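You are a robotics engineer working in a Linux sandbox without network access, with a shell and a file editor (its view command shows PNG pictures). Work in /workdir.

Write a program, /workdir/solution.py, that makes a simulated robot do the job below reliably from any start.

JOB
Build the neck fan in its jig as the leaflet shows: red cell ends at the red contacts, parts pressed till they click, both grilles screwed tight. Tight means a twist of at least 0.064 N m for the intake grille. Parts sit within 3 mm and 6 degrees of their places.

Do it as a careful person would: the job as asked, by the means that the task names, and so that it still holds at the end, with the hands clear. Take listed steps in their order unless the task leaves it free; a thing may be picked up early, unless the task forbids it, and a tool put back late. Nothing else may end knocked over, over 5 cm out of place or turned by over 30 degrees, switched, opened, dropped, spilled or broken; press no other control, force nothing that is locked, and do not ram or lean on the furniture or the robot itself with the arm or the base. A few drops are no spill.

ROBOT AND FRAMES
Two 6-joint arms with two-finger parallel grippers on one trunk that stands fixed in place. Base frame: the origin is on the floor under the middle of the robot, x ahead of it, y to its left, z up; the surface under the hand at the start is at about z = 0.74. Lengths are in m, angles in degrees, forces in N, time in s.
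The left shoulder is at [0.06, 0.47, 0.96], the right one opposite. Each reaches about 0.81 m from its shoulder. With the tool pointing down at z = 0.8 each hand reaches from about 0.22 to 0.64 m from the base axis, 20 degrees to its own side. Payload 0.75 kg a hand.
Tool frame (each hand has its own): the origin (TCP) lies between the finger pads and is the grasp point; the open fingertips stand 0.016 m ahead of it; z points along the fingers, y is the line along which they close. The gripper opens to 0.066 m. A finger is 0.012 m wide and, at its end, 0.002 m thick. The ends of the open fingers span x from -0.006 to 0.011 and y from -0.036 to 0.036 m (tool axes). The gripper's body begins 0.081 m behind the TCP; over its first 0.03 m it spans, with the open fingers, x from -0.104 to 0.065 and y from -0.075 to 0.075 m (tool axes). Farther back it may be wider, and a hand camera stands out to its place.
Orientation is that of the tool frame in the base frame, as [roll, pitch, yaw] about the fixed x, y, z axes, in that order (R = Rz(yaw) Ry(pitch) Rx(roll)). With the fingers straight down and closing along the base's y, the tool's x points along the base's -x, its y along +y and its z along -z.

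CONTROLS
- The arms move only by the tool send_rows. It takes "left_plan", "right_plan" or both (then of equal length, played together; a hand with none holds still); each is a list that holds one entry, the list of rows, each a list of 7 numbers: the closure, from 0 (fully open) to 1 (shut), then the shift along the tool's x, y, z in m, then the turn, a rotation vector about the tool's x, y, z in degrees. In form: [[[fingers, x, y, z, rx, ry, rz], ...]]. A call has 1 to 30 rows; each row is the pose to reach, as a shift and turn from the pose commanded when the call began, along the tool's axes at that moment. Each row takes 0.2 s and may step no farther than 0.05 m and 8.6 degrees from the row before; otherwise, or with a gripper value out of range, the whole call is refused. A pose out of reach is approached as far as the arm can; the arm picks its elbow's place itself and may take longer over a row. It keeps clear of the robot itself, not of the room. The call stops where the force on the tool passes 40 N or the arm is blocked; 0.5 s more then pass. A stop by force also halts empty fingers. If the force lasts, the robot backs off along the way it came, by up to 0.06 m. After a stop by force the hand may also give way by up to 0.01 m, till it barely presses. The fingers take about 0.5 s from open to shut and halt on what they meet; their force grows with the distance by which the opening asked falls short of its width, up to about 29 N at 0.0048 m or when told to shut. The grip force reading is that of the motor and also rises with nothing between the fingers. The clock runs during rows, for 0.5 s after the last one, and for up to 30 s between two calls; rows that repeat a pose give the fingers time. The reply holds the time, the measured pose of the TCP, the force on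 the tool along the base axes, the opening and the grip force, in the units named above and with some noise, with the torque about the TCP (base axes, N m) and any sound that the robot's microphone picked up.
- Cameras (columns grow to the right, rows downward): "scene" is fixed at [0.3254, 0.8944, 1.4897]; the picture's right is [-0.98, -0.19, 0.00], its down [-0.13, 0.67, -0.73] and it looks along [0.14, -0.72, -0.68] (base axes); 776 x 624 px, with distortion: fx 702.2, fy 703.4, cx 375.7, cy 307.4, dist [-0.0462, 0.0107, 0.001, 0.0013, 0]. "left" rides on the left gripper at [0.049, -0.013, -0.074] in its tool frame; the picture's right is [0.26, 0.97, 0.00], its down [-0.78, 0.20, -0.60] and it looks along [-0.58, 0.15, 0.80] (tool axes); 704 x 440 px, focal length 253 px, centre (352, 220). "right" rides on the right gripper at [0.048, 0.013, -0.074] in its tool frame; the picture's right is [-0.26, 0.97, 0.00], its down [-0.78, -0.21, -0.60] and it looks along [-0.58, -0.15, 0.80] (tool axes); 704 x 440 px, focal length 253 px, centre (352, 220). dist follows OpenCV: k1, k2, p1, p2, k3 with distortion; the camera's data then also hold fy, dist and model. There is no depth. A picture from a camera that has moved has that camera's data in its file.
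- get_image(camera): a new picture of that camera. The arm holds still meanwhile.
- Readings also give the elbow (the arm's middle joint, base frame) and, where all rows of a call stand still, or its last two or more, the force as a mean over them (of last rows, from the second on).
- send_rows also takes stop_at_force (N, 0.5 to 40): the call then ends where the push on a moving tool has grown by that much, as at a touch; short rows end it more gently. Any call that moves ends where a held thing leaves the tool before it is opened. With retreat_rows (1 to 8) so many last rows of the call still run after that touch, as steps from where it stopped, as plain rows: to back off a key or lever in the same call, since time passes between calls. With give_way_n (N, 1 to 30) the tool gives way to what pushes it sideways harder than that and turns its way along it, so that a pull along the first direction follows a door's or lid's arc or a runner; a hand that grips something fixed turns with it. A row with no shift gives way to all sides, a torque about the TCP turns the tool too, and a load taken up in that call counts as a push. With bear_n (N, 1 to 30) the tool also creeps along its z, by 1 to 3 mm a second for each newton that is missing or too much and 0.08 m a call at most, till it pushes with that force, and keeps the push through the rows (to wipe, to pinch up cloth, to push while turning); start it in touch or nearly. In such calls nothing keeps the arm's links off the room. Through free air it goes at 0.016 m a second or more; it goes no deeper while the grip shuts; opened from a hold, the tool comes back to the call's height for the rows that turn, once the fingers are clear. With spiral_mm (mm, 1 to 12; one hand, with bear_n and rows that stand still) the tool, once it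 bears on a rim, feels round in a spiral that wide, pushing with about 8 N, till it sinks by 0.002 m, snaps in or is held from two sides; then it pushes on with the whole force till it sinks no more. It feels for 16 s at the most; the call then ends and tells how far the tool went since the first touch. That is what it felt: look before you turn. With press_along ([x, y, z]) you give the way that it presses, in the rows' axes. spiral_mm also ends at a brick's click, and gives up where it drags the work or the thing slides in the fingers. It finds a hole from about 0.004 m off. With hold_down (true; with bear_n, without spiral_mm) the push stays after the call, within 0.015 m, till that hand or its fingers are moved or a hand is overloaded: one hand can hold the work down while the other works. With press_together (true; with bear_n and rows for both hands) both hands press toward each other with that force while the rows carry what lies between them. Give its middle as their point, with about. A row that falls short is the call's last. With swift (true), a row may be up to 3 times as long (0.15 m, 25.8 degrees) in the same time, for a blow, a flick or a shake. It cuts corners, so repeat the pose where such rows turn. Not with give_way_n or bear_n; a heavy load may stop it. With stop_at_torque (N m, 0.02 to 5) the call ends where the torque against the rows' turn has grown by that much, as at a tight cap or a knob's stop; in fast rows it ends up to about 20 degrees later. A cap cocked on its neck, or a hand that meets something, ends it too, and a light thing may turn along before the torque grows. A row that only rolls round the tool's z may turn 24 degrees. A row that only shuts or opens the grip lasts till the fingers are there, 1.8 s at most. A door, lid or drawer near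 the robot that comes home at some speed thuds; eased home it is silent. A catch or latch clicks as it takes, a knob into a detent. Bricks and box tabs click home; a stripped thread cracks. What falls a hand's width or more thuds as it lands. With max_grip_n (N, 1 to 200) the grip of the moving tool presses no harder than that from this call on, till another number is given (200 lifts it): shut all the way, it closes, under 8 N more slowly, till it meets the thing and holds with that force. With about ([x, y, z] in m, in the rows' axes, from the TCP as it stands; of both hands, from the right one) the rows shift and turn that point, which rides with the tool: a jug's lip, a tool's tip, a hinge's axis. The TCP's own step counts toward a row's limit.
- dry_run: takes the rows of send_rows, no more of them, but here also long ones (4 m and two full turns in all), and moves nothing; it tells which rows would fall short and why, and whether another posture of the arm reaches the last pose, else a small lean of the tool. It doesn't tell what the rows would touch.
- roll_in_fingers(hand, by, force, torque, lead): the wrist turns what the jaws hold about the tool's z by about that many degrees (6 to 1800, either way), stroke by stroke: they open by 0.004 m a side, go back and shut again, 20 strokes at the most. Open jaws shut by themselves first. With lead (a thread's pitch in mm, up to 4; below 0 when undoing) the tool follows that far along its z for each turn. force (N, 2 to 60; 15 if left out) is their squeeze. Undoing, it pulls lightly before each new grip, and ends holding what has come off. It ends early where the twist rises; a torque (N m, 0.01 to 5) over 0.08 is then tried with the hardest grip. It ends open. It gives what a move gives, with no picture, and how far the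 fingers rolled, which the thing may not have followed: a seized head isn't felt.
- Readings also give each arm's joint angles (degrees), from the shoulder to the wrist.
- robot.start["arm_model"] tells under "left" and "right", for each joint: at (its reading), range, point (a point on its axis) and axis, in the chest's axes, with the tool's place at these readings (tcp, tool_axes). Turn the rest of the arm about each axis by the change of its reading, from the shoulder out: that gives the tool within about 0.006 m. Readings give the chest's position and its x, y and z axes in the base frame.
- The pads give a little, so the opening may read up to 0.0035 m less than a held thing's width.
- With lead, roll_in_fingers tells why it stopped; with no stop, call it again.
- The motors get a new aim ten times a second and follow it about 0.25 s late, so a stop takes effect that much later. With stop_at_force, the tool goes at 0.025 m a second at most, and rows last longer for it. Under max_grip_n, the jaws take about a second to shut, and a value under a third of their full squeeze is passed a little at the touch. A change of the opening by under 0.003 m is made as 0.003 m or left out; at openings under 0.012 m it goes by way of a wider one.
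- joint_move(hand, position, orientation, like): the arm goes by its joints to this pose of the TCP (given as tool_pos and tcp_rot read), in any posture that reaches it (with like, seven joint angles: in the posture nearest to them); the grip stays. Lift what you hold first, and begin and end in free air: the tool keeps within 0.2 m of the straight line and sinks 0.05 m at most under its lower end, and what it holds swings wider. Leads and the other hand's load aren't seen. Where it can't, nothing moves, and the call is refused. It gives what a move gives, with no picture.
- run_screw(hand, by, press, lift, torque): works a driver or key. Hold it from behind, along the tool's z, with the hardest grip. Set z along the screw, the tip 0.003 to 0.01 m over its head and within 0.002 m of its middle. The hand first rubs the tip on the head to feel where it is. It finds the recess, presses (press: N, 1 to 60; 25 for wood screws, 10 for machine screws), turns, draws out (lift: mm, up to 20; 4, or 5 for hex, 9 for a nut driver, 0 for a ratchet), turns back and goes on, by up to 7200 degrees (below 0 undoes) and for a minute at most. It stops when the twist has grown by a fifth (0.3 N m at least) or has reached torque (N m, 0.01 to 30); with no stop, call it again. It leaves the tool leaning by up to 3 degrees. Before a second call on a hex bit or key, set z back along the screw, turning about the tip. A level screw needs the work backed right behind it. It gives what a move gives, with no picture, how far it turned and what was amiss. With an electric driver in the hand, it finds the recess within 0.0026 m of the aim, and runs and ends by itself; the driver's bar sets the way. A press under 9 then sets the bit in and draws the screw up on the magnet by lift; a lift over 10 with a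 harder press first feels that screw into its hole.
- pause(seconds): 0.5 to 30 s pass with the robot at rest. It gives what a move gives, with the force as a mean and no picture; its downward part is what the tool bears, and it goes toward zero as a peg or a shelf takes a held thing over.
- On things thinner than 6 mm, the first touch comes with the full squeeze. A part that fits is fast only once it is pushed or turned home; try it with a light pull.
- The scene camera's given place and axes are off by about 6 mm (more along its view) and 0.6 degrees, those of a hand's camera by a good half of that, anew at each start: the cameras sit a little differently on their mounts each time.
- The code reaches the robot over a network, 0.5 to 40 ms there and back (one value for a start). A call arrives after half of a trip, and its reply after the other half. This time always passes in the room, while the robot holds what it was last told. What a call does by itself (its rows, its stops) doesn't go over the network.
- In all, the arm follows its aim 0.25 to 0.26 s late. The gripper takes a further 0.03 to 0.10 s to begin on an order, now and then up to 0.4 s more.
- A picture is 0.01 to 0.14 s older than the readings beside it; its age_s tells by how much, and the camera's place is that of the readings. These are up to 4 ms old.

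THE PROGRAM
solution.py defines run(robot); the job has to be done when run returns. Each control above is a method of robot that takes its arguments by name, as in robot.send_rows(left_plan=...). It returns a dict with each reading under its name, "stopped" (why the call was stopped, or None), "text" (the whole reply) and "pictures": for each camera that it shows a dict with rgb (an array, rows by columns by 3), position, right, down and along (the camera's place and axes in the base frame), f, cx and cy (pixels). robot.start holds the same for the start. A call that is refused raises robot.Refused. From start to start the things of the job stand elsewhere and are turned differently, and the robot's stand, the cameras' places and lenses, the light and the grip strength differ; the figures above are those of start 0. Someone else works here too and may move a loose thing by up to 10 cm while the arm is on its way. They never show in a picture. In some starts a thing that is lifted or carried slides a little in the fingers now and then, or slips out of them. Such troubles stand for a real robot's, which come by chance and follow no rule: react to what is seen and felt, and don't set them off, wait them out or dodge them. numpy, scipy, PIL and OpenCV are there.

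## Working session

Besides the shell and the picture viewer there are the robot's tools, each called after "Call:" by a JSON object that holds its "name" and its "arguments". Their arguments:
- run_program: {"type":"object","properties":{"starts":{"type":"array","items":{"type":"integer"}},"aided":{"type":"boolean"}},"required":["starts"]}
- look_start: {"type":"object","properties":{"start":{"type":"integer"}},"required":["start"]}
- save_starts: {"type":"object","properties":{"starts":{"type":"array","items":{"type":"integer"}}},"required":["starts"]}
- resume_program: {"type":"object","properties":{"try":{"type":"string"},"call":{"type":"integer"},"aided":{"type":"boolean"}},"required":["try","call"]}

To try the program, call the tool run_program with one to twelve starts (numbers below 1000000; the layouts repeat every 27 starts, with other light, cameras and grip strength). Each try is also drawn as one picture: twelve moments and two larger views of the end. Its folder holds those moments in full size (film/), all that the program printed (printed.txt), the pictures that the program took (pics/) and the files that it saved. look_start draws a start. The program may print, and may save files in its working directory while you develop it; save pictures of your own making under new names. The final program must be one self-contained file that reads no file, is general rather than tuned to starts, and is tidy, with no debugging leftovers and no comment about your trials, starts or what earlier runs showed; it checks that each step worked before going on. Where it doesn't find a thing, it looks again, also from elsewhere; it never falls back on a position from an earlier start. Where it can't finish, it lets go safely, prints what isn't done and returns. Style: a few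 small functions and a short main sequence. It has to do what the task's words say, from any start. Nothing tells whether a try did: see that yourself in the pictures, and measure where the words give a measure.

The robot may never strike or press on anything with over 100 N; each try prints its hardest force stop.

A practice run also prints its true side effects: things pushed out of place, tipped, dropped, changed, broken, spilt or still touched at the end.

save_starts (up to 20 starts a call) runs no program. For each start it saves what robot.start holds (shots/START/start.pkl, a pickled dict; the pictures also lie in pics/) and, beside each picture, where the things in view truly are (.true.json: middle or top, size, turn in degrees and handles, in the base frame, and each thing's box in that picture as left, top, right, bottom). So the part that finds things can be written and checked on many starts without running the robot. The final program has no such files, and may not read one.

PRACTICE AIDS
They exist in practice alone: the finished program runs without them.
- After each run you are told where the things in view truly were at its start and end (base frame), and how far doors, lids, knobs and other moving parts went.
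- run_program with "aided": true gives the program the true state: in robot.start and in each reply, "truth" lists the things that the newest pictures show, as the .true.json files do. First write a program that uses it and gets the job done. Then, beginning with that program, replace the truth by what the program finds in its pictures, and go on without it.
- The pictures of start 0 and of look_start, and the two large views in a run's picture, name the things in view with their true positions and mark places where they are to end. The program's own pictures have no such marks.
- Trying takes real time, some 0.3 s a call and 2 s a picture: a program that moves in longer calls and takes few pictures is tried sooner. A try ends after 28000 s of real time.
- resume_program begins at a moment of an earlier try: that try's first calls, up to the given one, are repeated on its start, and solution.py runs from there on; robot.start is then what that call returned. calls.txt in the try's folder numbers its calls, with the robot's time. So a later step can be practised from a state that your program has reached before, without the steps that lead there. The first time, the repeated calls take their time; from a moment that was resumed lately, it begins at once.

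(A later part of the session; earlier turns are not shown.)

```bash
cd /workdir; cat src/g_work.py
```

```text
# ---------------------------------------------------------------- picking up and setting down

def lower(arm, T, height=0, tolerance=1.0):
    """Comes down to this height above a pose, or till it touches, and returns the height reached.

    It never corrects upward, as the shoulder has wide play when it reverses.
    """
    for above in (28, 16, 10) if height > 0 else ():
        if arm.miss(T)[2] > height + above + 4 and arm.pressure < TOUCH:
            arm.step(shift(z=height + above) @ T)
    trace = []  #dev
    for _ in range(30):
        *aside, above = arm.miss(shift(z=height) @ T)
        trace.append(f'{norm(aside):.1f}/{above:.1f}/{arm.pressure:.0f}')  #dev
        if arm.pressure > TOUCH or (above < 0.8 and norm(aside) < tolerance):
            break
        arm.creep(T, np.clip(0.7 * above, 0, 3) if norm(aside) < tolerance + 0.35 * above else 0)
        if "robot's body" in arm.reply['text']:
            raise Trouble('the hand would meet the trunk')
    log('   lower', height, *trace, 'drag', arm.force[2] - arm.pressure)
    return arm.miss(T)[2]


def rise(arm, height=HOVER):
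    start = arm.tool
    for above in (6, 14, height):
        arm.step(shift(z=above) @ start)


def sight_part(bench, arm, part, doubt):
    """Measures a loose part again from close by."""
    view, ground = arm.view(*arm.photograph()), shift(*part.pose[:2, 3])
    shape, others = part.shape.at(inv(ground)), JIG + bench.assembly(without=part)
    spread = [doubt, doubt, min(part.kind.radius / 20, 1.5), 0.5, 0.5, 6 if part.kind.period or lean(part.pose) > 20 else 0.1]
    frame, quality, _ = fit(view, shape, ground, spread, others, (3 * doubt, 4, 3))
    log('  sight', quality, likeness(view, shape.at(frame), others), to_twist(inv(ground) @ frame))
    snap(view, [shape.at(frame)], frame[:3, 3], text=f'sight {quality:.2f}')
    if quality * likeness(view, shape.at(frame), others) < 0.25:
        part.decoys.append(part.pose @ part.kind.middle)
        part.lose()
        raise Trouble('it is not where it was')
    part.pose = frame @ inv(ground) @ part.pose


def pick(bench, part, leg):
    arm, grip, relief = leg.arm, inv(part.pose) @ leg.source @ leg.grip, Relief(bench.scene(without=part))
    openings = [min(leg.width + PLAY * k, 66) for k in (2, 1)]
    opening = min(openings, key=lambda opening: np.round(strain(arm, part.pose @ grip[None], opening, relief)))
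    arm.open_to(opening)
    bench.travel(arm, arm.joints(shift(z=HOVER) @ part.pose @ grip))
    sight_part(bench, arm, part, 5)
    lower(arm, part.pose @ grip, 7 + part.shape.faces[..., 2].max() - (part.pose @ grip @ TIP)[2, 3], 3)
    sight_part(bench, arm, part, 2)
    tool = part.pose @ grip
    part.lose()
    if lower(arm, tool, 0.5) > 3.5:
        raise Trouble('the fingers met something on the way down')
    arm.open_to(0)
    log('  closed', arm.opening, leg.width, arm.reply[arm.side + '_finger_force'], arm.miss(tool))
    if not max(leg.width - 4.5, 0.5) < arm.opening < 1.15 * leg.width + 2:
        raise Trouble('the fingers did not get it')
    arm.take(part, tool @ inv(leg.grip))
    rise(arm)


def sight_load(arm, view, others):
    """Measures how the part sits in the fingers, where it may have slid or swivelled."""
    pinch, shape = arm.tool @ TIP, arm.load.kind.shape.at(inv(arm.pinched @ TIP))
    last = inv(TIP) @ inv(arm.grip) @ arm.pinched @ TIP
    frame, quality, _ = fit(view, shape, pinch, [1, 0.5, 0.7, 1, 2, 2], others, (8, 4, 3), start=last)
    slid, better, _ = max((fit(view, shape, pinch @ slide, [2, 0.6, 1.5, 2, 8, 4], others, (8, 4, 3)) for slide in SLIDES),
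                          key=lambda result: result[1])
    log('  load', quality, to_twist(inv(pinch) @ frame), 'wide', better, to_twist(inv(pinch) @ slid), arm.opening)
    arm.grip = arm.pinched @ TIP @ inv(slid if better > quality + 0.08 else frame) @ arm.tool
    if better > quality + 0.08:
        arm.pinched = arm.grip


def let_go(arm):
    opening, arm.load = arm.opening + SLACK + 1, None
    arm.ease()
    arm.open_to(opening)
    rise(arm)


def set_down(bench, arm, target):
    part = arm.load
    bench.travel(arm, arm.joints(shift(z=HOVER) @ target @ arm.grip))
    sight_load(arm, arm.view(*arm.photograph()), JIG)
    lower(arm, target @ arm.grip, 6, 3)
    if lower(arm, target @ arm.grip, -8, 3) > 7:
        raise Trouble('the spot for it is taken')
    pose = arm.tool @ inv(arm.grip)
    log('  down', to_twist(pose), arm.force)
    part.pose = pose if pose[2, 2] < 0.45 else level(pose) @ part.kind.rests[-1]
    let_go(arm)


def free_hand(bench, arm):
    """Gets a hand clear of the work. What it holds goes to a free spot, to be looked over if it may be upside down."""
    if arm.load:
        arm.ease()
        rise(arm)
        part, kind, relief = arm.load, arm.load.kind, Relief(bench.scene())
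        spots = np.concatenate(bench.spots(kind, 360, relief)[:, None] @ [kind.rests[-1], kind.on_table(arm.tool @ inv(arm.grip))])
        costs = strain(arm, spots @ arm.grip, arm.opening + SLACK, relief) + 3 * (1 - spots[:, 2, 2])
        if not np.isfinite(costs).any():
            raise Trouble('there is no spot to put it down')
        arm.failures.append(spots[costs.argmin()] @ arm.grip)
        set_down(bench, arm, spots[costs.argmin()])
        if kind.holes:
            part.lose()
    elif (arm.tool @ TIP)[2, 3] < HOVER - 12:
        let_go(arm)


# ---------------------------------------------------------------- putting together

def sight_shell(bench, arm, view, guess=None, least=0):
    """The shell's pose as this arm sees it from here; the picture has to match at least so well."""
    others = JIG + arm.load.kind.shape.at(arm.tool @ inv(arm.grip)) if arm.load else JIG
    guess, spread = (np.eye(4), [2.5, 2.5, 2, 0.6, 0.6, 0.8]) if guess is None else (guess, [1.2, 1.2, 1.2, 0.4, 0.4, 0.4])
    frame, quality, covariance = fit(view, bench.assembly(), guess, spread, others, (10, 4, 3), 900)
    log('  shell', quality, to_twist(frame), np.sqrt(np.diag(covariance))[:3])
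    if quality < least:
        raise Failure('the shell no longer lies in the jig')
    return frame


def align(bench, arm, shell=None):
    """Measures both the held part and the shell in one picture; returns the shell's pose."""
    view = arm.view(*arm.photograph())
    sight_load(arm, view, JIG + bench.assembly())
    shell = sight_shell(bench, arm, view, shell)
    snap(view, [arm.load.kind.shape.at(arm.tool @ inv(arm.grip)), bench.assembly().at(shell)], (arm.tool @ TIP)[:3, 3], 110, 2, 'align')
    return shell


def feel_in(bench, arm, pose, force):
    """Feels round for the fit for as long as that gains depth; returns the height that is left."""
    for _ in range(3):
        height = arm.miss(pose)[2]
        if height < 1.5 or bench.clicked:
            break
        arm.spiral(force)
        log('  spiral', arm.miss(pose), arm.force)
        if arm.miss(pose)[2] > height - 4:
            break
    return arm.miss(pose)[2]


def set_in(bench, arm, target):
    """Guides the held part down into its place; returns the shell's pose."""
    fitting = FITTINGS[arm.load.name]
    bench.travel(arm, arm.joints(shift(z=HOVER) @ target @ arm.grip))
    for force in (9, 11, 13):
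        shell = align(bench, arm)
        for gate in fitting.gates:
            lower(arm, shell @ target @ arm.grip, gate + 7, 3)
            shell = align(bench, arm, shell)
            lower(arm, shell @ target @ arm.grip, gate + 1.5, 0.7)
        lower(arm, shell @ target @ arm.grip, -5, 3)
        log('  touch', arm.miss(shell @ target @ arm.grip), arm.force)
        if feel_in(bench, arm, shell @ target @ arm.grip, force) < fitting.give or bench.clicked:
            return shell
        arm.ease()
        rise(arm)
    raise Trouble('it does not go in')


def press(bench, arm):
    """Presses harder and harder, till there is a click or the fingers slide."""
    start = arm.tool
    trace = []  #dev
    for _ in range(18):
        if not bench.clicked and arm.pressure < PUSH and arm.miss(start)[2] > -7:
            arm.push((0, 0, -3))
            trace.append(f'{norm(arm.miss(start)[:2]):.1f}/{arm.miss(start)[2]:.1f}/{norm(arm.force[:2]):.0f}/{arm.pressure:.0f}')  #dev
    log('  press', *trace, bench.clicked)
    return bench.clicked


def press_on(bench, part, x, y, z, opening):
    """Presses with the fingertips on a point of a part that lies in its place, if a hand can get there."""
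    poses = part.goal @ np.array([hold(x, y, z + 1, yaw, tilt) for yaw in range(0, 360, 15) for tilt in TILTS])
    costs = np.array([strain(arm, poses, opening, Relief(bench.scene(without=part))) for arm in bench.arms])
    if costs.min() == np.inf:
        return
    side, best = np.unravel_index(costs.argmin(), costs.shape)
    arm, pose = bench.arms[side], poses[best]
    bench.travel(arm, arm.joints(shift(z=HOVER) @ pose))
    shell = sight_shell(bench, arm, arm.view(*arm.photograph()))
    arm.open_to(opening)
    lower(arm, shell @ pose, 8)
    if lower(arm, shell @ pose, -6, 2) < 7:
        log('  on', part.name, x, y, z, arm.side, lean(pose), arm.miss(shell @ pose))
        press(bench, arm)
    arm.ease()
    rise(arm)


def press_home(bench, part):
    """Presses a part till it clicks. If something was heard to pop out, the parts around it are pressed as well."""
    around = [other for other in bench.parts if other.fitted and bench.sounds['pop']]
    for each in [part, *sorted(around, key=lambda other: apart(other.goal, part.goal))]:
        for top in FITTINGS[each.name].tops:
            if not bench.clicked:
                press_on(bench, each, *top)
    return bench.clicked


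def lies_in_place(bench, arm, part):
    view = arm.view(*arm.photograph())
    shell = sight_shell(bench, arm, view)
    frame, quality, _ = fit(view, part.kind.shape, shell @ part.goal, [3, 3, 2, 2, 2, 3], bench.assembly().at(shell), (12, 4, 3))
    log('  lies', quality, to_twist(inv(shell @ part.goal) @ frame))
    snap(view, [part.kind.shape.at(frame), bench.assembly().at(shell)], frame[:3, 3], 110, 2, 'lies')
    return quality > 0.4 and np.all(np.abs(to_twist(inv(shell @ part.goal) @ frame)) < [3, 3, 5.5, 6, 6, 6])


def snap_in(bench, part, arm, pose):
    """Presses the held part till it clicks, with the fingertips if it slides in the grip."""
    if not press(bench, arm) and arm.miss(pose)[2] > -2:
        arm.ease()
        arm.spiral(9)
        log('  spiral', arm.miss(pose), arm.force)
        press(bench, arm)
    if not bench.clicked:
        arm.ease()
        if not lies_in_place(bench, arm, part):
            raise Trouble('it missed its place')
    part.pose = part.goal
    let_go(arm)
    if not press_home(bench, part):
        raise Trouble('it does not click')


def free_turn(arm, poses, relief):
    """How far each of these tool poses, 10 degrees apart clockwise, can be turned on."""
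    cost = strain(arm, poses, 66, relief)
    free = np.tile(cost < max(6, cost.min() + 4), 2)
    return np.array([10 * (np.cumprod(free[k:k + 18]).sum() - 1) for k in range(36)])


def best_stroke(bench, part, relief):
    """The arm, the tool's pose and the angle for the handiest stroke round the grille."""
    strokes = []
    for arm, (grip, _) in itertools.product(bench.arms, part.kind.holds):
        poses = part.goal @ CLOCKWISE @ grip
        angles = free_turn(arm, poses, relief)
        merit = angles - 2 * lean(poses) - 3 * np.minimum(strain(arm, poses, 66, relief), 12)
        strokes.append((merit.max(), arm, poses[merit.argmax()], angles[merit.argmax()]))
    return max(strokes, key=lambda stroke: stroke[0])[1:]


def stroke(arm, axis, angle):
    """Turns the grille while bearing on it; returns how far, and whether it came to a stop and then bore a firm twist."""
    start = arm.tool
    arm.wind(axis, max(angle, 5), stop_at_torque=0.1, **arm.bearing(3))
    turned, stopped = abs(to_twist(arm.tool @ inv(start))[5]), bool(arm.reply['stopped'])
    log('  stroke', angle, 'did', -turned, arm.q, (arm.tool @ TIP)[:3, 3], arm.opening, arm.force, arm.moment, (arm.reply['stopped'] or '')[:50])
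    for _ in range(10):
        if stopped and arm.moment[2] < FIRM:
            arm.wind(axis, 2)
            log('     twist', arm.moment, to_twist(arm.tool @ inv(start))[5], (arm.tool @ TIP)[:3, 3], arm.opening)
    return turned, stopped and arm.moment[2] >= FIRM


def screw(bench, part, arm, shell):
    """Turns the held grille down its thread, stroke by stroke. A stop before the thread's end has to be met twice."""
    relief, axis = Relief(bench.scene(without=part)), part.goal[:3, 3]
    angle = free_turn(arm, shift(*axis) @ CLOCKWISE @ shift(*-axis) @ arm.tool, relief)[0]
    turner, start, span = best_stroke(bench, part, relief)
    arm.load, part.pose, left = None, shift(z=1.5) @ part.goal, THREAD
    arm.ease()
    for _ in range(1800 // max(span, 40)):
        turned, firm = stroke(arm, apply(shell, axis), angle) if arm.opening < 52 else (0, False)
        if not firm:
            arm.ease()
        arm.open_to(66)
        rise(arm, 25)
        if firm and turned > left:
            return
        arm, angle, left = turner, span, 0 if firm else left - turned
        arm.open_to(66)
        bench.travel(arm, arm.joints(shift(z=35) @ start))
        shell = sight_shell(bench, arm, arm.view(*arm.photograph()), least=0.45)
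        lower(arm, shell @ start, 1.5)
        arm.open_to(0)
        log('  regrip', (arm.tool @ TIP)[:3, 3], arm.opening)
    raise Trouble('it does not get tight')


def mount(bench, part, leg):
    shell = set_in(bench, leg.arm, leg.target)
    if part.name == 'grille':
        screw(bench, part, leg.arm, shell)
    else:
        snap_in(bench, part, leg.arm, shell @ leg.target @ leg.arm.grip)
    part.pose, part.fitted = part.goal, True


# ---------------------------------------------------------------- the job

def advance(bench, part):
    """Takes a part one leg farther: to a handier spot, or into its place. A pose that fails is shunned afterward."""
    for arm in bench.arms:
        free_hand(bench, arm)
    for each in bench.parts:
        if each.pose is None and (each is part or each.trail):
            relocate(bench, each)
    part, leg = bench.route(part)
    log('==', part.name, leg.arm.side, 'FINAL' if leg.final else 'to', leg.target[:2, 3], 'from', part.pose[:3, 3], 'lean', lean(leg.source @ leg.grip), lean(leg.target @ leg.grip), 'width', leg.width, 't', leg.arm.reply['t'], 'cost', bench.cost, 'tilts', np.degrees(np.arccos([min(part.pose[2, 2], 1), min(leg.target[2, 2], 1)])))
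    try:
        pick(bench, part, leg)
        mount(bench, part, leg) if leg.final else set_down(bench, leg.arm, leg.target)
    except Trouble:
        leg.arm.failures.append(min((T @ leg.grip for T in (leg.source, leg.target)), key=lambda T: apart(T, leg.arm.tool)))
        if not (leg.final and bench.clicked):
            raise
        part.pose, part.fitted, leg.arm.load = part.goal, True, None


def install(bench, part):
    for arm in bench.arms:
        arm.failures = []
    for _ in range(LEGS):
        checkpoint(bench, f'{bench.parts.index(part):02d}')
        try:
            advance(bench, part)
        except Trouble as trouble:
            print(f'{part.name}: {trouble}')
        if part.fitted:
            return
        if part.searches > 3:
            break
    raise Failure(f'the {part.name} could not be fitted')


def withdraw(bench):
    """Lets go of whatever the hands hold, and takes them out of the way."""
    for arm in bench.arms:
        for _ in range(3):
            try:
                free_hand(bench, arm)
                bench.travel_alone(arm, PARKED)
                break
            except Trouble as trouble:
                print(f'{arm.side} hand: {trouble}')


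def run(robot):
    bench = Bench(robot)
    try:
        get_bearings(bench)
        for part in bench.parts:
            install(bench, part)
    except Failure as failure:
        print(f'Stopped: {failure}.')
    withdraw(bench)
    undone = [part.name for part in bench.parts if not part.fitted]
    print('Not done: ' + ', '.join(undone) if undone else 'The neck fan is built.')
```

```bash
cd /workdir; cat src/a_geo.py src/b_models.py
```

```text
"""Builds the neck fan in its jig. Lengths are in mm and angles in degrees; z = 0 is the table top.

Parts are found by fitting small 3D models to the edges in the hand cameras' pictures. The jig
serves as the calibration target for both arms, and the fingertips for the cameras' mounts.
"""
import collections
import functools
import itertools

import cv2
import numpy as np
from numpy.linalg import inv, norm
from scipy.optimize import least_squares
from scipy.spatial.transform import Rotation


# ---------------------------------------------------------------- poses

def shift(x=0, y=0, z=0):
    T = np.eye(4)
    T[:3, 3] = x, y, z
    return T


def turn(axis, angle):
    """The turn about axis 0, 1 or 2; for an array of angles, an array of poses."""
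    angle, i, j = np.radians(angle), (axis + 1) % 3, (axis + 2) % 3
    T = np.tile(np.eye(4), np.shape(angle) + (1, 1))
    T[..., i, i] = T[..., j, j] = np.cos(angle)
    T[..., j, i], T[..., i, j] = np.sin(angle), -np.sin(angle)
    return T


def to_twist(T):
    return np.concatenate([T[..., :3, 3], Rotation.from_matrix(T[..., :3, :3]).as_rotvec(degrees=True)], -1)


def from_twist(v):
    T = shift(*v[:3])
    T[:3, :3] = Rotation.from_rotvec(v[3:], degrees=True).as_matrix()
    return T


def apply(T, points):
    return np.asarray(points) @ np.swapaxes(T[..., :3, :3], -1, -2) + (T[:3, 3] if T.ndim == 2 else T[..., None, :3, 3])


def unit(v):
    return v / (norm(v, axis=-1, keepdims=True) + 1e-12)


def level(T):
    """The pose on the table below T, with T's heading."""
    return shift(*T[:2, 3]) @ turn(2, np.degrees(np.arctan2(T[1, 0], T[0, 0])))


def lean(T):
    """The angle between a pose's z axis and the vertical."""
    return np.degrees(np.arccos(np.minimum(np.abs(T[..., 2, 2]), 1)))


def apart(A, B):
    return norm(A[:2, 3] - B[:2, 3])


LOW, HIGH = np.array([-550, -750]), np.array([650, 750])  # the corners of all maps of the table
SQUARES = np.dstack(np.meshgrid(*(np.arange(a + 2, b, 4) for a, b in zip(LOW, HIGH))))


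def cells(points, size):
    """The rows and columns of these points in a map with squares of this size."""
    i, j = np.moveaxis(np.clip(points[..., :2] - LOW, 0, HIGH - LOW - 1).astype(int) // size, -1, 0)
    return j, i


# ---------------------------------------------------------------- shapes

class Shape:
    """Coloured triangles and their edges, each edge with the normals on its two sides."""

    def __init__(self, faces, colours, edges, sides, sharp):
        self.faces, self.colours, self.edges, self.sides, self.sharp = faces, colours, edges, sides, sharp

    def __add__(self, other):
        return Shape(*(np.concatenate(pair) for pair in zip(vars(self).values(), vars(other).values())))

    def __radd__(self, zero):
        return self

    def at(self, T):
        return Shape(apply(T, self.faces), self.colours, apply(T, self.edges), self.sides @ T[:3, :3].T, self.sharp)

    def only_edges(self, keep):
        return Shape(self.faces, self.colours, self.edges[keep], self.sides[keep], self.sharp[keep])


def loft(rings, colour):
    """The skin over a row of closed rings, with one colour in all or one for each band."""
    A = np.asarray(rings, float)
    B, (m, n) = np.roll(A, -1, 1), A.shape[:2]
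    colour = np.broadcast_to(np.reshape(colour, (-1, 1, 3)).astype(float), (m - 1, n, 3))
    normal = unit(np.cross(B[1:] - A[:-1], A[1:] - B[:-1]))
    padded = np.concatenate([-normal[:1], normal, -normal[-1:]])
    faces = np.concatenate([np.stack([A[:-1], B[:-1], B[1:]], 2), np.stack([A[:-1], B[1:], A[1:]], 2)]).reshape(-1, 3, 3)
    edges = np.concatenate([np.stack([A, B], 2), np.stack([A[:-1], A[1:]], 2)]).reshape(-1, 2, 3)
    sides = np.concatenate([np.stack([padded[:-1], padded[1:]], 2),
                            np.stack([np.roll(normal, 1, 1), normal], 2)]).reshape(-1, 2, 3)
    sharp = (sides[:, 0] * sides[:, 1]).sum(1) < 0.75
    sharp[n:(m - 1) * n] |= (colour[1:] != colour[:-1]).any(2).ravel()
    solid = norm(np.cross(faces[:, 1] - faces[:, 0], faces[:, 2] - faces[:, 0]), axis=1) > 1e-6
    shape = Shape(faces[solid], np.concatenate([colour, colour]).reshape(-1, 3)[solid], edges, sides, sharp)
    return shape.only_edges(norm(edges[:, 1] - edges[:, 0], axis=1) > 1e-6)


def stack(levels, colour):
    """The skin over a row of (outline, height)."""
    return loft([np.c_[outline, np.full(len(outline), z)] for outline, z in levels], colour)


def arc(r, start=0, end=345, n=24, x=0, y=0):
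    a = np.radians(np.linspace(start, end, n))
    return np.c_[x + r * np.cos(a), y + r * np.sin(a)]


def oblong(dx, dy, x=0, y=0):
    return np.array([[1, -1], [1, 1], [-1, 1], [-1, -1]]) * [dx / 2, dy / 2] + [x, y]


def lathe(profile, colour, x=0, y=0, n=24):
    return stack([(arc(r, 0, 360 - 360 / n, n, x, y), z) for r, z in profile], colour)


def prism(outline, low, high, colour):
    middle = 0 * outline + outline.mean(0)
    return stack([(middle, low), (outline, low), (outline, high), (middle, high)], colour)


def patch(outline, z, colour):
    """A flat mark that faces up."""
    return stack([(outline, z + 0.05), (0 * outline + outline.mean(0), z + 0.05)], colour)


def from_above(shape, low, high, cell):
    """Heights and colours of a shape seen from above, between two corners; rows run along y."""
    image = np.zeros((*np.ceil((high - low) / cell).astype(int)[::-1], 4), np.float32) + np.float32([0, *TABLE])
    A, B, C = shape.faces.transpose(1, 0, 2)
    tops, upward = shape.faces[:, :, 2].max(1), unit(np.cross(B - A, C - A))[:, 2]
    corners = np.int32(((shape.faces[:, :, :2] - low) / cell - 0.5) * 16)
    for k in sorted(np.flatnonzero(upward > 0.05), key=tops.__getitem__):
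        cv2.fillConvexPoly(image, corners[k], (tops[k], *shape.colours[k] * (0.55 + 0.45 * upward[k])), shift=4)
    return image[..., 0], image[..., 1:]


# ---------------------------------------------------------------- the things, each in its own frame

TABLE, FOAM, PLATE, DARK = (45, 100, 82), (80, 77, 75), (205, 198, 196), (30, 32, 32)
BLUE, RED, BRASS, STEEL = (175, 200, 225), (222, 68, 62), (170, 140, 40), (150, 165, 180)
SHINE, WHITE, COPPER, GREY = (215, 210, 205), (240, 235, 228), (130, 75, 48), (150, 148, 152)
ORANGE, PURPLE, NAVY, GREEN, SPOKES = (240, 170, 95), (158, 110, 202), (68, 96, 155), (25, 100, 48), (92, 94, 96)


def pod(inset):
    return np.r_[arc(31 - inset, 85.2, 274.8, 19), arc(21 - inset, -85.2, 85.2, 13, x=120)]


def curved_bar(ends, low, high, colour, x):
    """A bar round the point x; ends are the angles at which its inner, middle and outer lines end."""
    lines = np.stack([arc(r, -end, end, 21, x) for r, end in zip((54.1, 66, 78.3), ends)], 1)
    lines = np.r_[lines[:1, [1, 1, 1]], lines, lines[-1:, [1, 1, 1]]]
    return loft([np.r_[np.c_[line, [high] * 3], np.c_[line, [low] * 3][::-1]] for line in lines], colour)


def shell_shape():
    """The shell as it lies in the jig. Its frame, on the table midway between the shafts, is the world's."""
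    one = stack([(pod(0), 15.6), (pod(0), 16.9), (pod(2.4), 16.9), (pod(1.2), 19.9), (pod(4.2), 19.9),
                 (pod(4.2), 11.3), (0 * pod(0) + [50, 0], 11.3)], BLUE)
    one += prism(oblong(2.2, 12, 102), 11.3, 24, RED) + prism(oblong(2.2, 12, 33.75), 11.3, 24, STEEL)
    one += lathe([(3.45, 11.3), (3.45, 21), (1.9, 21), (1.9, 36), (1.25, 41.4), (0, 41.4)],
                 [BRASS, BRASS, STEEL, SHINE, SHINE], n=12)
    for side in (1, -1):
        one += sum(prism(oblong(4, 2.6, x, side * 10.9), 11.3, 20.3, BLUE) for x in (43.9, 91.9))
        one += lathe([(3, 11.3), (3, 16.1), (1.3, 16.1), (1.3, 20.5), (0, 20.5)], BLUE, 118.8, side * 8.8, 12)
    band = curved_bar((65.3, 65, 68.6), 15.6, 22.5, BLUE, 119.6)
    band += sum(lathe([(3, 22.5), (3, 28), (0, 28)], BLUE, 170.2, y, 12) for y in (42.5, -42.5))
    return one.at(shift(y=66)) + one.at(shift(y=-66)) + band


def jig_shape():
    plate, foam = oblong(263.8, 249.1, 83), oblong(245.8, 211.4, 83)
    return stack([(plate, 0), (plate, 8), (foam, 8), (foam, 16), (oblong(223, 189, 83), 11), (oblong(0, 0, 83), 11)],
                 [PLATE, PLATE, FOAM, FOAM, FOAM])


def leaflet_shape():
    """A sheet that leans back from the middle of its foot."""
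    rings = [[(z / 2, 210, z), (z / 2 + 1, 210, z), (z / 2 + 1, -210, z), (z / 2, -210, z)][::-1] for z in range(0, 266, 24)]
    return loft(rings, WHITE)


def board_shape(colour):
    holes = sum(patch(arc(1.8, 0, 330, 12, y=y), 0, DARK) for y in (8.85, -8.85))
    return prism(oblong(19.1, 23), 0, 1.5, colour) + holes.at(shift(z=1.5)) + holes.at(turn(1, 180))


def cover_shape(opening):
    middle = 0 * pod(0) + [50, 0]
    body = stack([(middle, 0), (pod(0), 0), (pod(0), 15.5), (pod(0.65), 18.3), (middle, 18.3)], BLUE)
    return body + patch(arc(18.4, 0, 348.75, 32), 18.3, (50, 75, 75)) + patch(opening, 18.3, DARK)


def finger_shape(opening):
    """Both fingers in the tool's frame; only the edges near their tips are exact."""
    tip = [(8.45, 0, 16.4), (8.45, 0.6, 16.4), (-2, 0.6, 16.4), (-2, 0, 16.4)]
    rings = np.array([[(0, 25, -62)] * 4, [(36, 7, -62), (38, 42, -62), (-15, 42, -62), (-29, 7, -62)],
                      [(23, 4.9, -36), (18.5, 24.7, -36), (-12, 24.7, -36), (-20.2, 4.9, -36)],
                      tip, [np.mean(tip, 0)] * 4]) + [0, opening / 2 + 0.15, 0]
    pair = loft(rings, DARK) + loft(rings[:, ::-1] * [1, -1, 1], DARK)
    return pair.only_edges(pair.edges[:, :, 2].max(1) > 0)


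def hand_points(opening):
    """Points in the tool's frame: close together on the fingertips, farther apart on the rest of the hand."""
    tips = [(x, side * (opening / 2 + y), 16.4 - back) for side in (1, -1) for back in range(0, 41, 4)
            for x in np.linspace(-2 - 0.35 * back, 8.5 + 0.28 * back, 3 + back // 8) for y in (0.1 * back, 0.6 + 0.47 * back)]
    blocks = [((-20, 23), (-25 - opening / 2, 25 + opening / 2), -36), ((-29, 38), (-42 - opening / 2, 42 + opening / 2), -62),
              ((-25, 25), (-78, 78), -81), ((40, 68), (-27, 27), -66), ((-106, 72), (-27, 27), -88), ((-60, 60), (-50, 50), -170)]
    body = [(x, y, z) for xs, ys, z in blocks for x in np.linspace(*xs, 4) for y in np.linspace(*ys, 5)]
    return np.array(tips), np.array(body)


def hold(x, y, z, yaw, tilt):
    """The tool's pose in a part's frame, with the fingertips at x, y, z: their middle, or their lower end if tilted."""
    return shift(x, y, z + abs(tilt) / 60) @ turn(2, yaw) @ turn(1, -tilt) @ DOWN @ inv(TIP @ shift(np.clip(tilt / 8, -4, 4)))


class Kind:
    """A sort of part: its shape, the angle after which it is alike again (0 if round) and where it can be pinched.

    Each pinch is (x, y, z, yaw, width). Each side is (axis, angle, release, z, depth, yaw, width): a turn by which it can
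    topple, the angle from which it falls back upright, and where it is pinched as it lies so. Rests are its usual poses on
    the table, spins the turns that make no difference, skews the angles by which the closing fingers may turn it, sway how
    far it can pitch and roll when it falls, and holes (x, y, radius) what tells its underside from its top.
    """

    def __init__(self, shape, period, pinches, sides=(), rests=(np.eye(4),), spins=None, skews=(), sway=(180, 110), holes=()):
        self.shape, self.period, self.sides, self.rests, self.skews, self.sway = shape, period, sides, rests, np.array(skews), sway
        self.spins, self.holes = turn(2, np.arange(0, 360, period or 15)) if spins is None else spins, holes
        points = shape.faces.reshape(-1, 3)
        self.middle = shift(*(points.min(0) + points.max(0)) / 2)
        self.radius = norm(apply(inv(self.middle), points), axis=1).max()
        self.holds = [(hold(*place, tilt), width) for *place, width in pinches for tilt in TILTS]
        self.turners = [(shift(z=z) @ turn(axis, -angle) @ hold(0, 0, -depth, yaw + half, tilt), width)
                        for axis, angle, _, z, depth, yaw, width in sides for half in (0, 180) for tilt in TILTS]
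        if holes or not period:
            self.turners += [(self.middle @ turn(0, 180) @ inv(self.middle) @ grip, width) for grip, width in self.holds]

    def on_table(self, T):
        """The pose in which the part touches the table while it leans as at T."""
        T = inv(level(T)) @ T
        return shift(*(self.middle - T @ self.middle)[:2, 3], -apply(T, self.shape.faces)[..., 2].min()) @ T

    def stages(self, pose):
        """The legs that a part may need from this pose on, the last first: its holds, and how it is let go and picked up."""
        stages = [(self.holds, self.rests[-1], self.rests[-1])] * 3
        if self.sides and pose[2, 2] < 0.95:
            axis, angle, release, *_ = max(self.sides, key=lambda side: abs(pose[2, 1 - side[0]]))
            leaning, lying, over = (self.on_table(turn(axis, a)) for a in (release, angle, 180))
            stages += [(self.turners, *pair) for pair in ((shift(z=1) @ leaning, lying), (lying, lying), (lying, over), (over, over))]
        return stages


def disc(shape, x, z, holes=()):
    """A round kind of part that is pinched at x, z."""
    width, _, height = np.ptp(shape.faces.reshape(-1, 3), axis=0)
    return Kind(shape, 0, [(x, 0, z, 0, width)], [(1, 90, 30, height / 2, 3.3, 0, width)], holes=holes)


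DOWN, TIP, TILTS = turn(1, 180), shift(3.2, 0, 16.4), (*range(-40, 41, 8), 44, 48, 52)
SHELL, JIG, LEAFLET, TOP = shell_shape(), jig_shape(), leaflet_shape(), patch(oblong(600, 1300, 100), -0.2, TABLE)
MOTOR = lathe([(0, 0), (11.15, 0), (11.15, 9.5), (9.7, 9.5), (9.7, 9), (5.5, 9), (5.5, 9.5), (4, 9.5), (4, 0.1), (0, 0.1)],
              [DARK, (60, 70, 65), SHINE, COPPER, COPPER, COPPER, SHINE, DARK, DARK])
IMPELLER = lathe([(0, 0), (22, 0), (22.1, 18.6), (19.6, 18.6), (19.6, 11.5), (2, 11.5), (0, 11.5)], [WHITE] * 5 + [DARK], n=32)
CELL = lathe([(0, -32.3), (9.1, -32.3), (9.1, 21.5), (9.1, 32.3), (4, 32.3), (0, 32.3)], [STEEL, PURPLE, RED, RED, STEEL])
SWITCH = (board_shape([GREEN, (75, 128, 90), (78, 128, 92)]) + prism(oblong(12, 12), 1.5, 11.5, (55, 56, 55))
          + lathe([(2.05, 11.5), (2.05, 25.6), (0, 25.6)], WHITE, n=12))
SOCKET = (board_shape(NAVY) + prism(oblong(9.2, 11.3), 1.5, 15.9, [SHINE, (60, 80, 115), SHINE])
          + patch(oblong(2.6, 8), 15.9, (80, 80, 80)))
GRILLE = lathe([(0, 0), (2.5, 0), (5.5, 0), (19.1, 0), (23.6, 0), (23.6, 9.6), (19.1, 9.6), (5.5, 9.6), (0, 9.6)],
               [(70, 70, 72), GREY, SPOKES, GREY, GREY, GREY, SPOKES, GREY], n=32)
BUTTON = lathe([(0, 0), (2.3, 0), (7, 0), (7, 7.6), (5.87, 9.6), (0, 9.6)], [(150, 85, 35), ORANGE, ORANGE, (205, 120, 50), ORANGE])
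COVER_PINCHES = [(x, 0, 6, yaw, 62.2 - x / 6) for x in (35, 55, 80) for yaw in (0, 180)]
BOARD_SIDES = [(1, 108, 30, 0.75, 3.3, 0, 23), (1, 108, 30, 0.75, 0.5, 0, 23), (0, 112, 30, 0.75, 3.3, 90, 19.1)]
KINDS = {
    'motor': disc(MOTOR, 0, 4.5),
    'impeller': disc(IMPELLER, 0, 11),
    'cell': Kind(CELL.at(turn(1, 90)), 360, [(0, 0, -4, yaw, 18.2) for yaw in (0, 180)], rests=[shift(z=14.5), shift(z=9.1)],
                 spins=turn(0, np.arange(-24, 25, 12)), sway=(40, 0)),
    'switch board': Kind(SWITCH, 180, [(0, 0, 4.5, yaw, 12) for yaw in (0, 90)]
                         + [(0, 0, 15, yaw, 4.1) for yaw in (30, 45, 60, 120, 135, 150)],
                         BOARD_SIDES, [shift(z=6) @ turn(1, -108) @ shift(z=-13), np.eye(4)]),
    'charge board': Kind(SOCKET, 180, [(0, 0, 7, 0, 11.3), (0, 0, 7, 90, 9.2)], BOARD_SIDES),
    'socket cover': Kind(cover_shape(oblong(5, 10.6, 119.4)), 360, COVER_PINCHES, sway=(20, 35)),
    'button cover': Kind(cover_shape(arc(3.9, x=119.4)), 360, COVER_PINCHES, sway=(20, 35)),
    'grille': disc(GRILLE, -1.5, 4, [(0, 0, 2.4)]),
    'pad': Kind(curved_bar((69.3, 69, 72.5), 0, 13.5, GREY, -66), 360,
                [(*arc(66, a, a, 1, -66)[0], 4 if abs(a) < 50 else 7, a + yaw, 24.2) for a in range(-60, 61, 12) for yaw in (90, -90)],
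                [(1, 90, 52, 6.75, 0, 90, 13.5)], skews=(-24, -12, 12, 24), sway=(90, 20), holes=[(-15.4, y, 3.3) for y in (42.5, -42.5)]),
    'button': disc(BUTTON, 0, 2, [(0, 0, 2.4)]),
}

# How each part goes in: the heights above its place at which it meets something, the height at which it
# can come to rest before it is pressed or turned, and where fingertips can press it (x, y, z, opening).
Fitting = collections.namedtuple('Fitting', 'gates give tops')
FITTINGS = {
    'motor': Fitting((30, 10), 4, [(0, 0, 9.5, 13)]),
    'impeller': Fitting((20,), 4, [(0, 0, 11.5, 12)]),
    'cell': Fitting((12,), 3.5, [(0, 0, 9.1, 0)]),
    'switch board': Fitting((5,), 3.5, [(0, 0, 11.5, 7.5), (0, 0, 25.6, 0)]),
    'charge board': Fitting((5,), 3.5, [(0, 0, 15.9, 4)]),
    'socket cover': Fitting((14,), 4, [(55, 0, 18.3, 0)]),
    'button cover': Fitting((12,), 4, [(55, 0, 18.3, 0)]),
    'grille': Fitting((7,), 4.5, []),
    'pad': Fitting((6,), 3, [(-5, 0, 13.5, 0), (-13, 30, 13.5, 0), (-13, -30, 13.5, 0)]),
    'button': Fitting((6,), 3.5, [(0, 0, 9.6, 0)]),
}

# The leaflet's steps: each part with its place in the shell.
STEPS = [('motor', 0, 66, 11.3), ('motor', 0, -66, 11.3), ('impeller', 0, 66, 12.8), ('impeller', 0, -66, 12.8),
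         ('cell', 67.9, 66, 20.7), ('cell', 67.9, -66, 20.7),
         ('switch board', 118.8, -66, 16.1), ('charge board', 118.8, 66, 16.1),
         ('socket cover', 0, 66, 17.3), ('button cover', 0, -66, 17.3), ('grille', 0, 66, 35.7), ('grille', 0, -66, 35.7),
         ('pad', 185.6, 0, 22.5), ('button', 118.8, -66, 37)]
```

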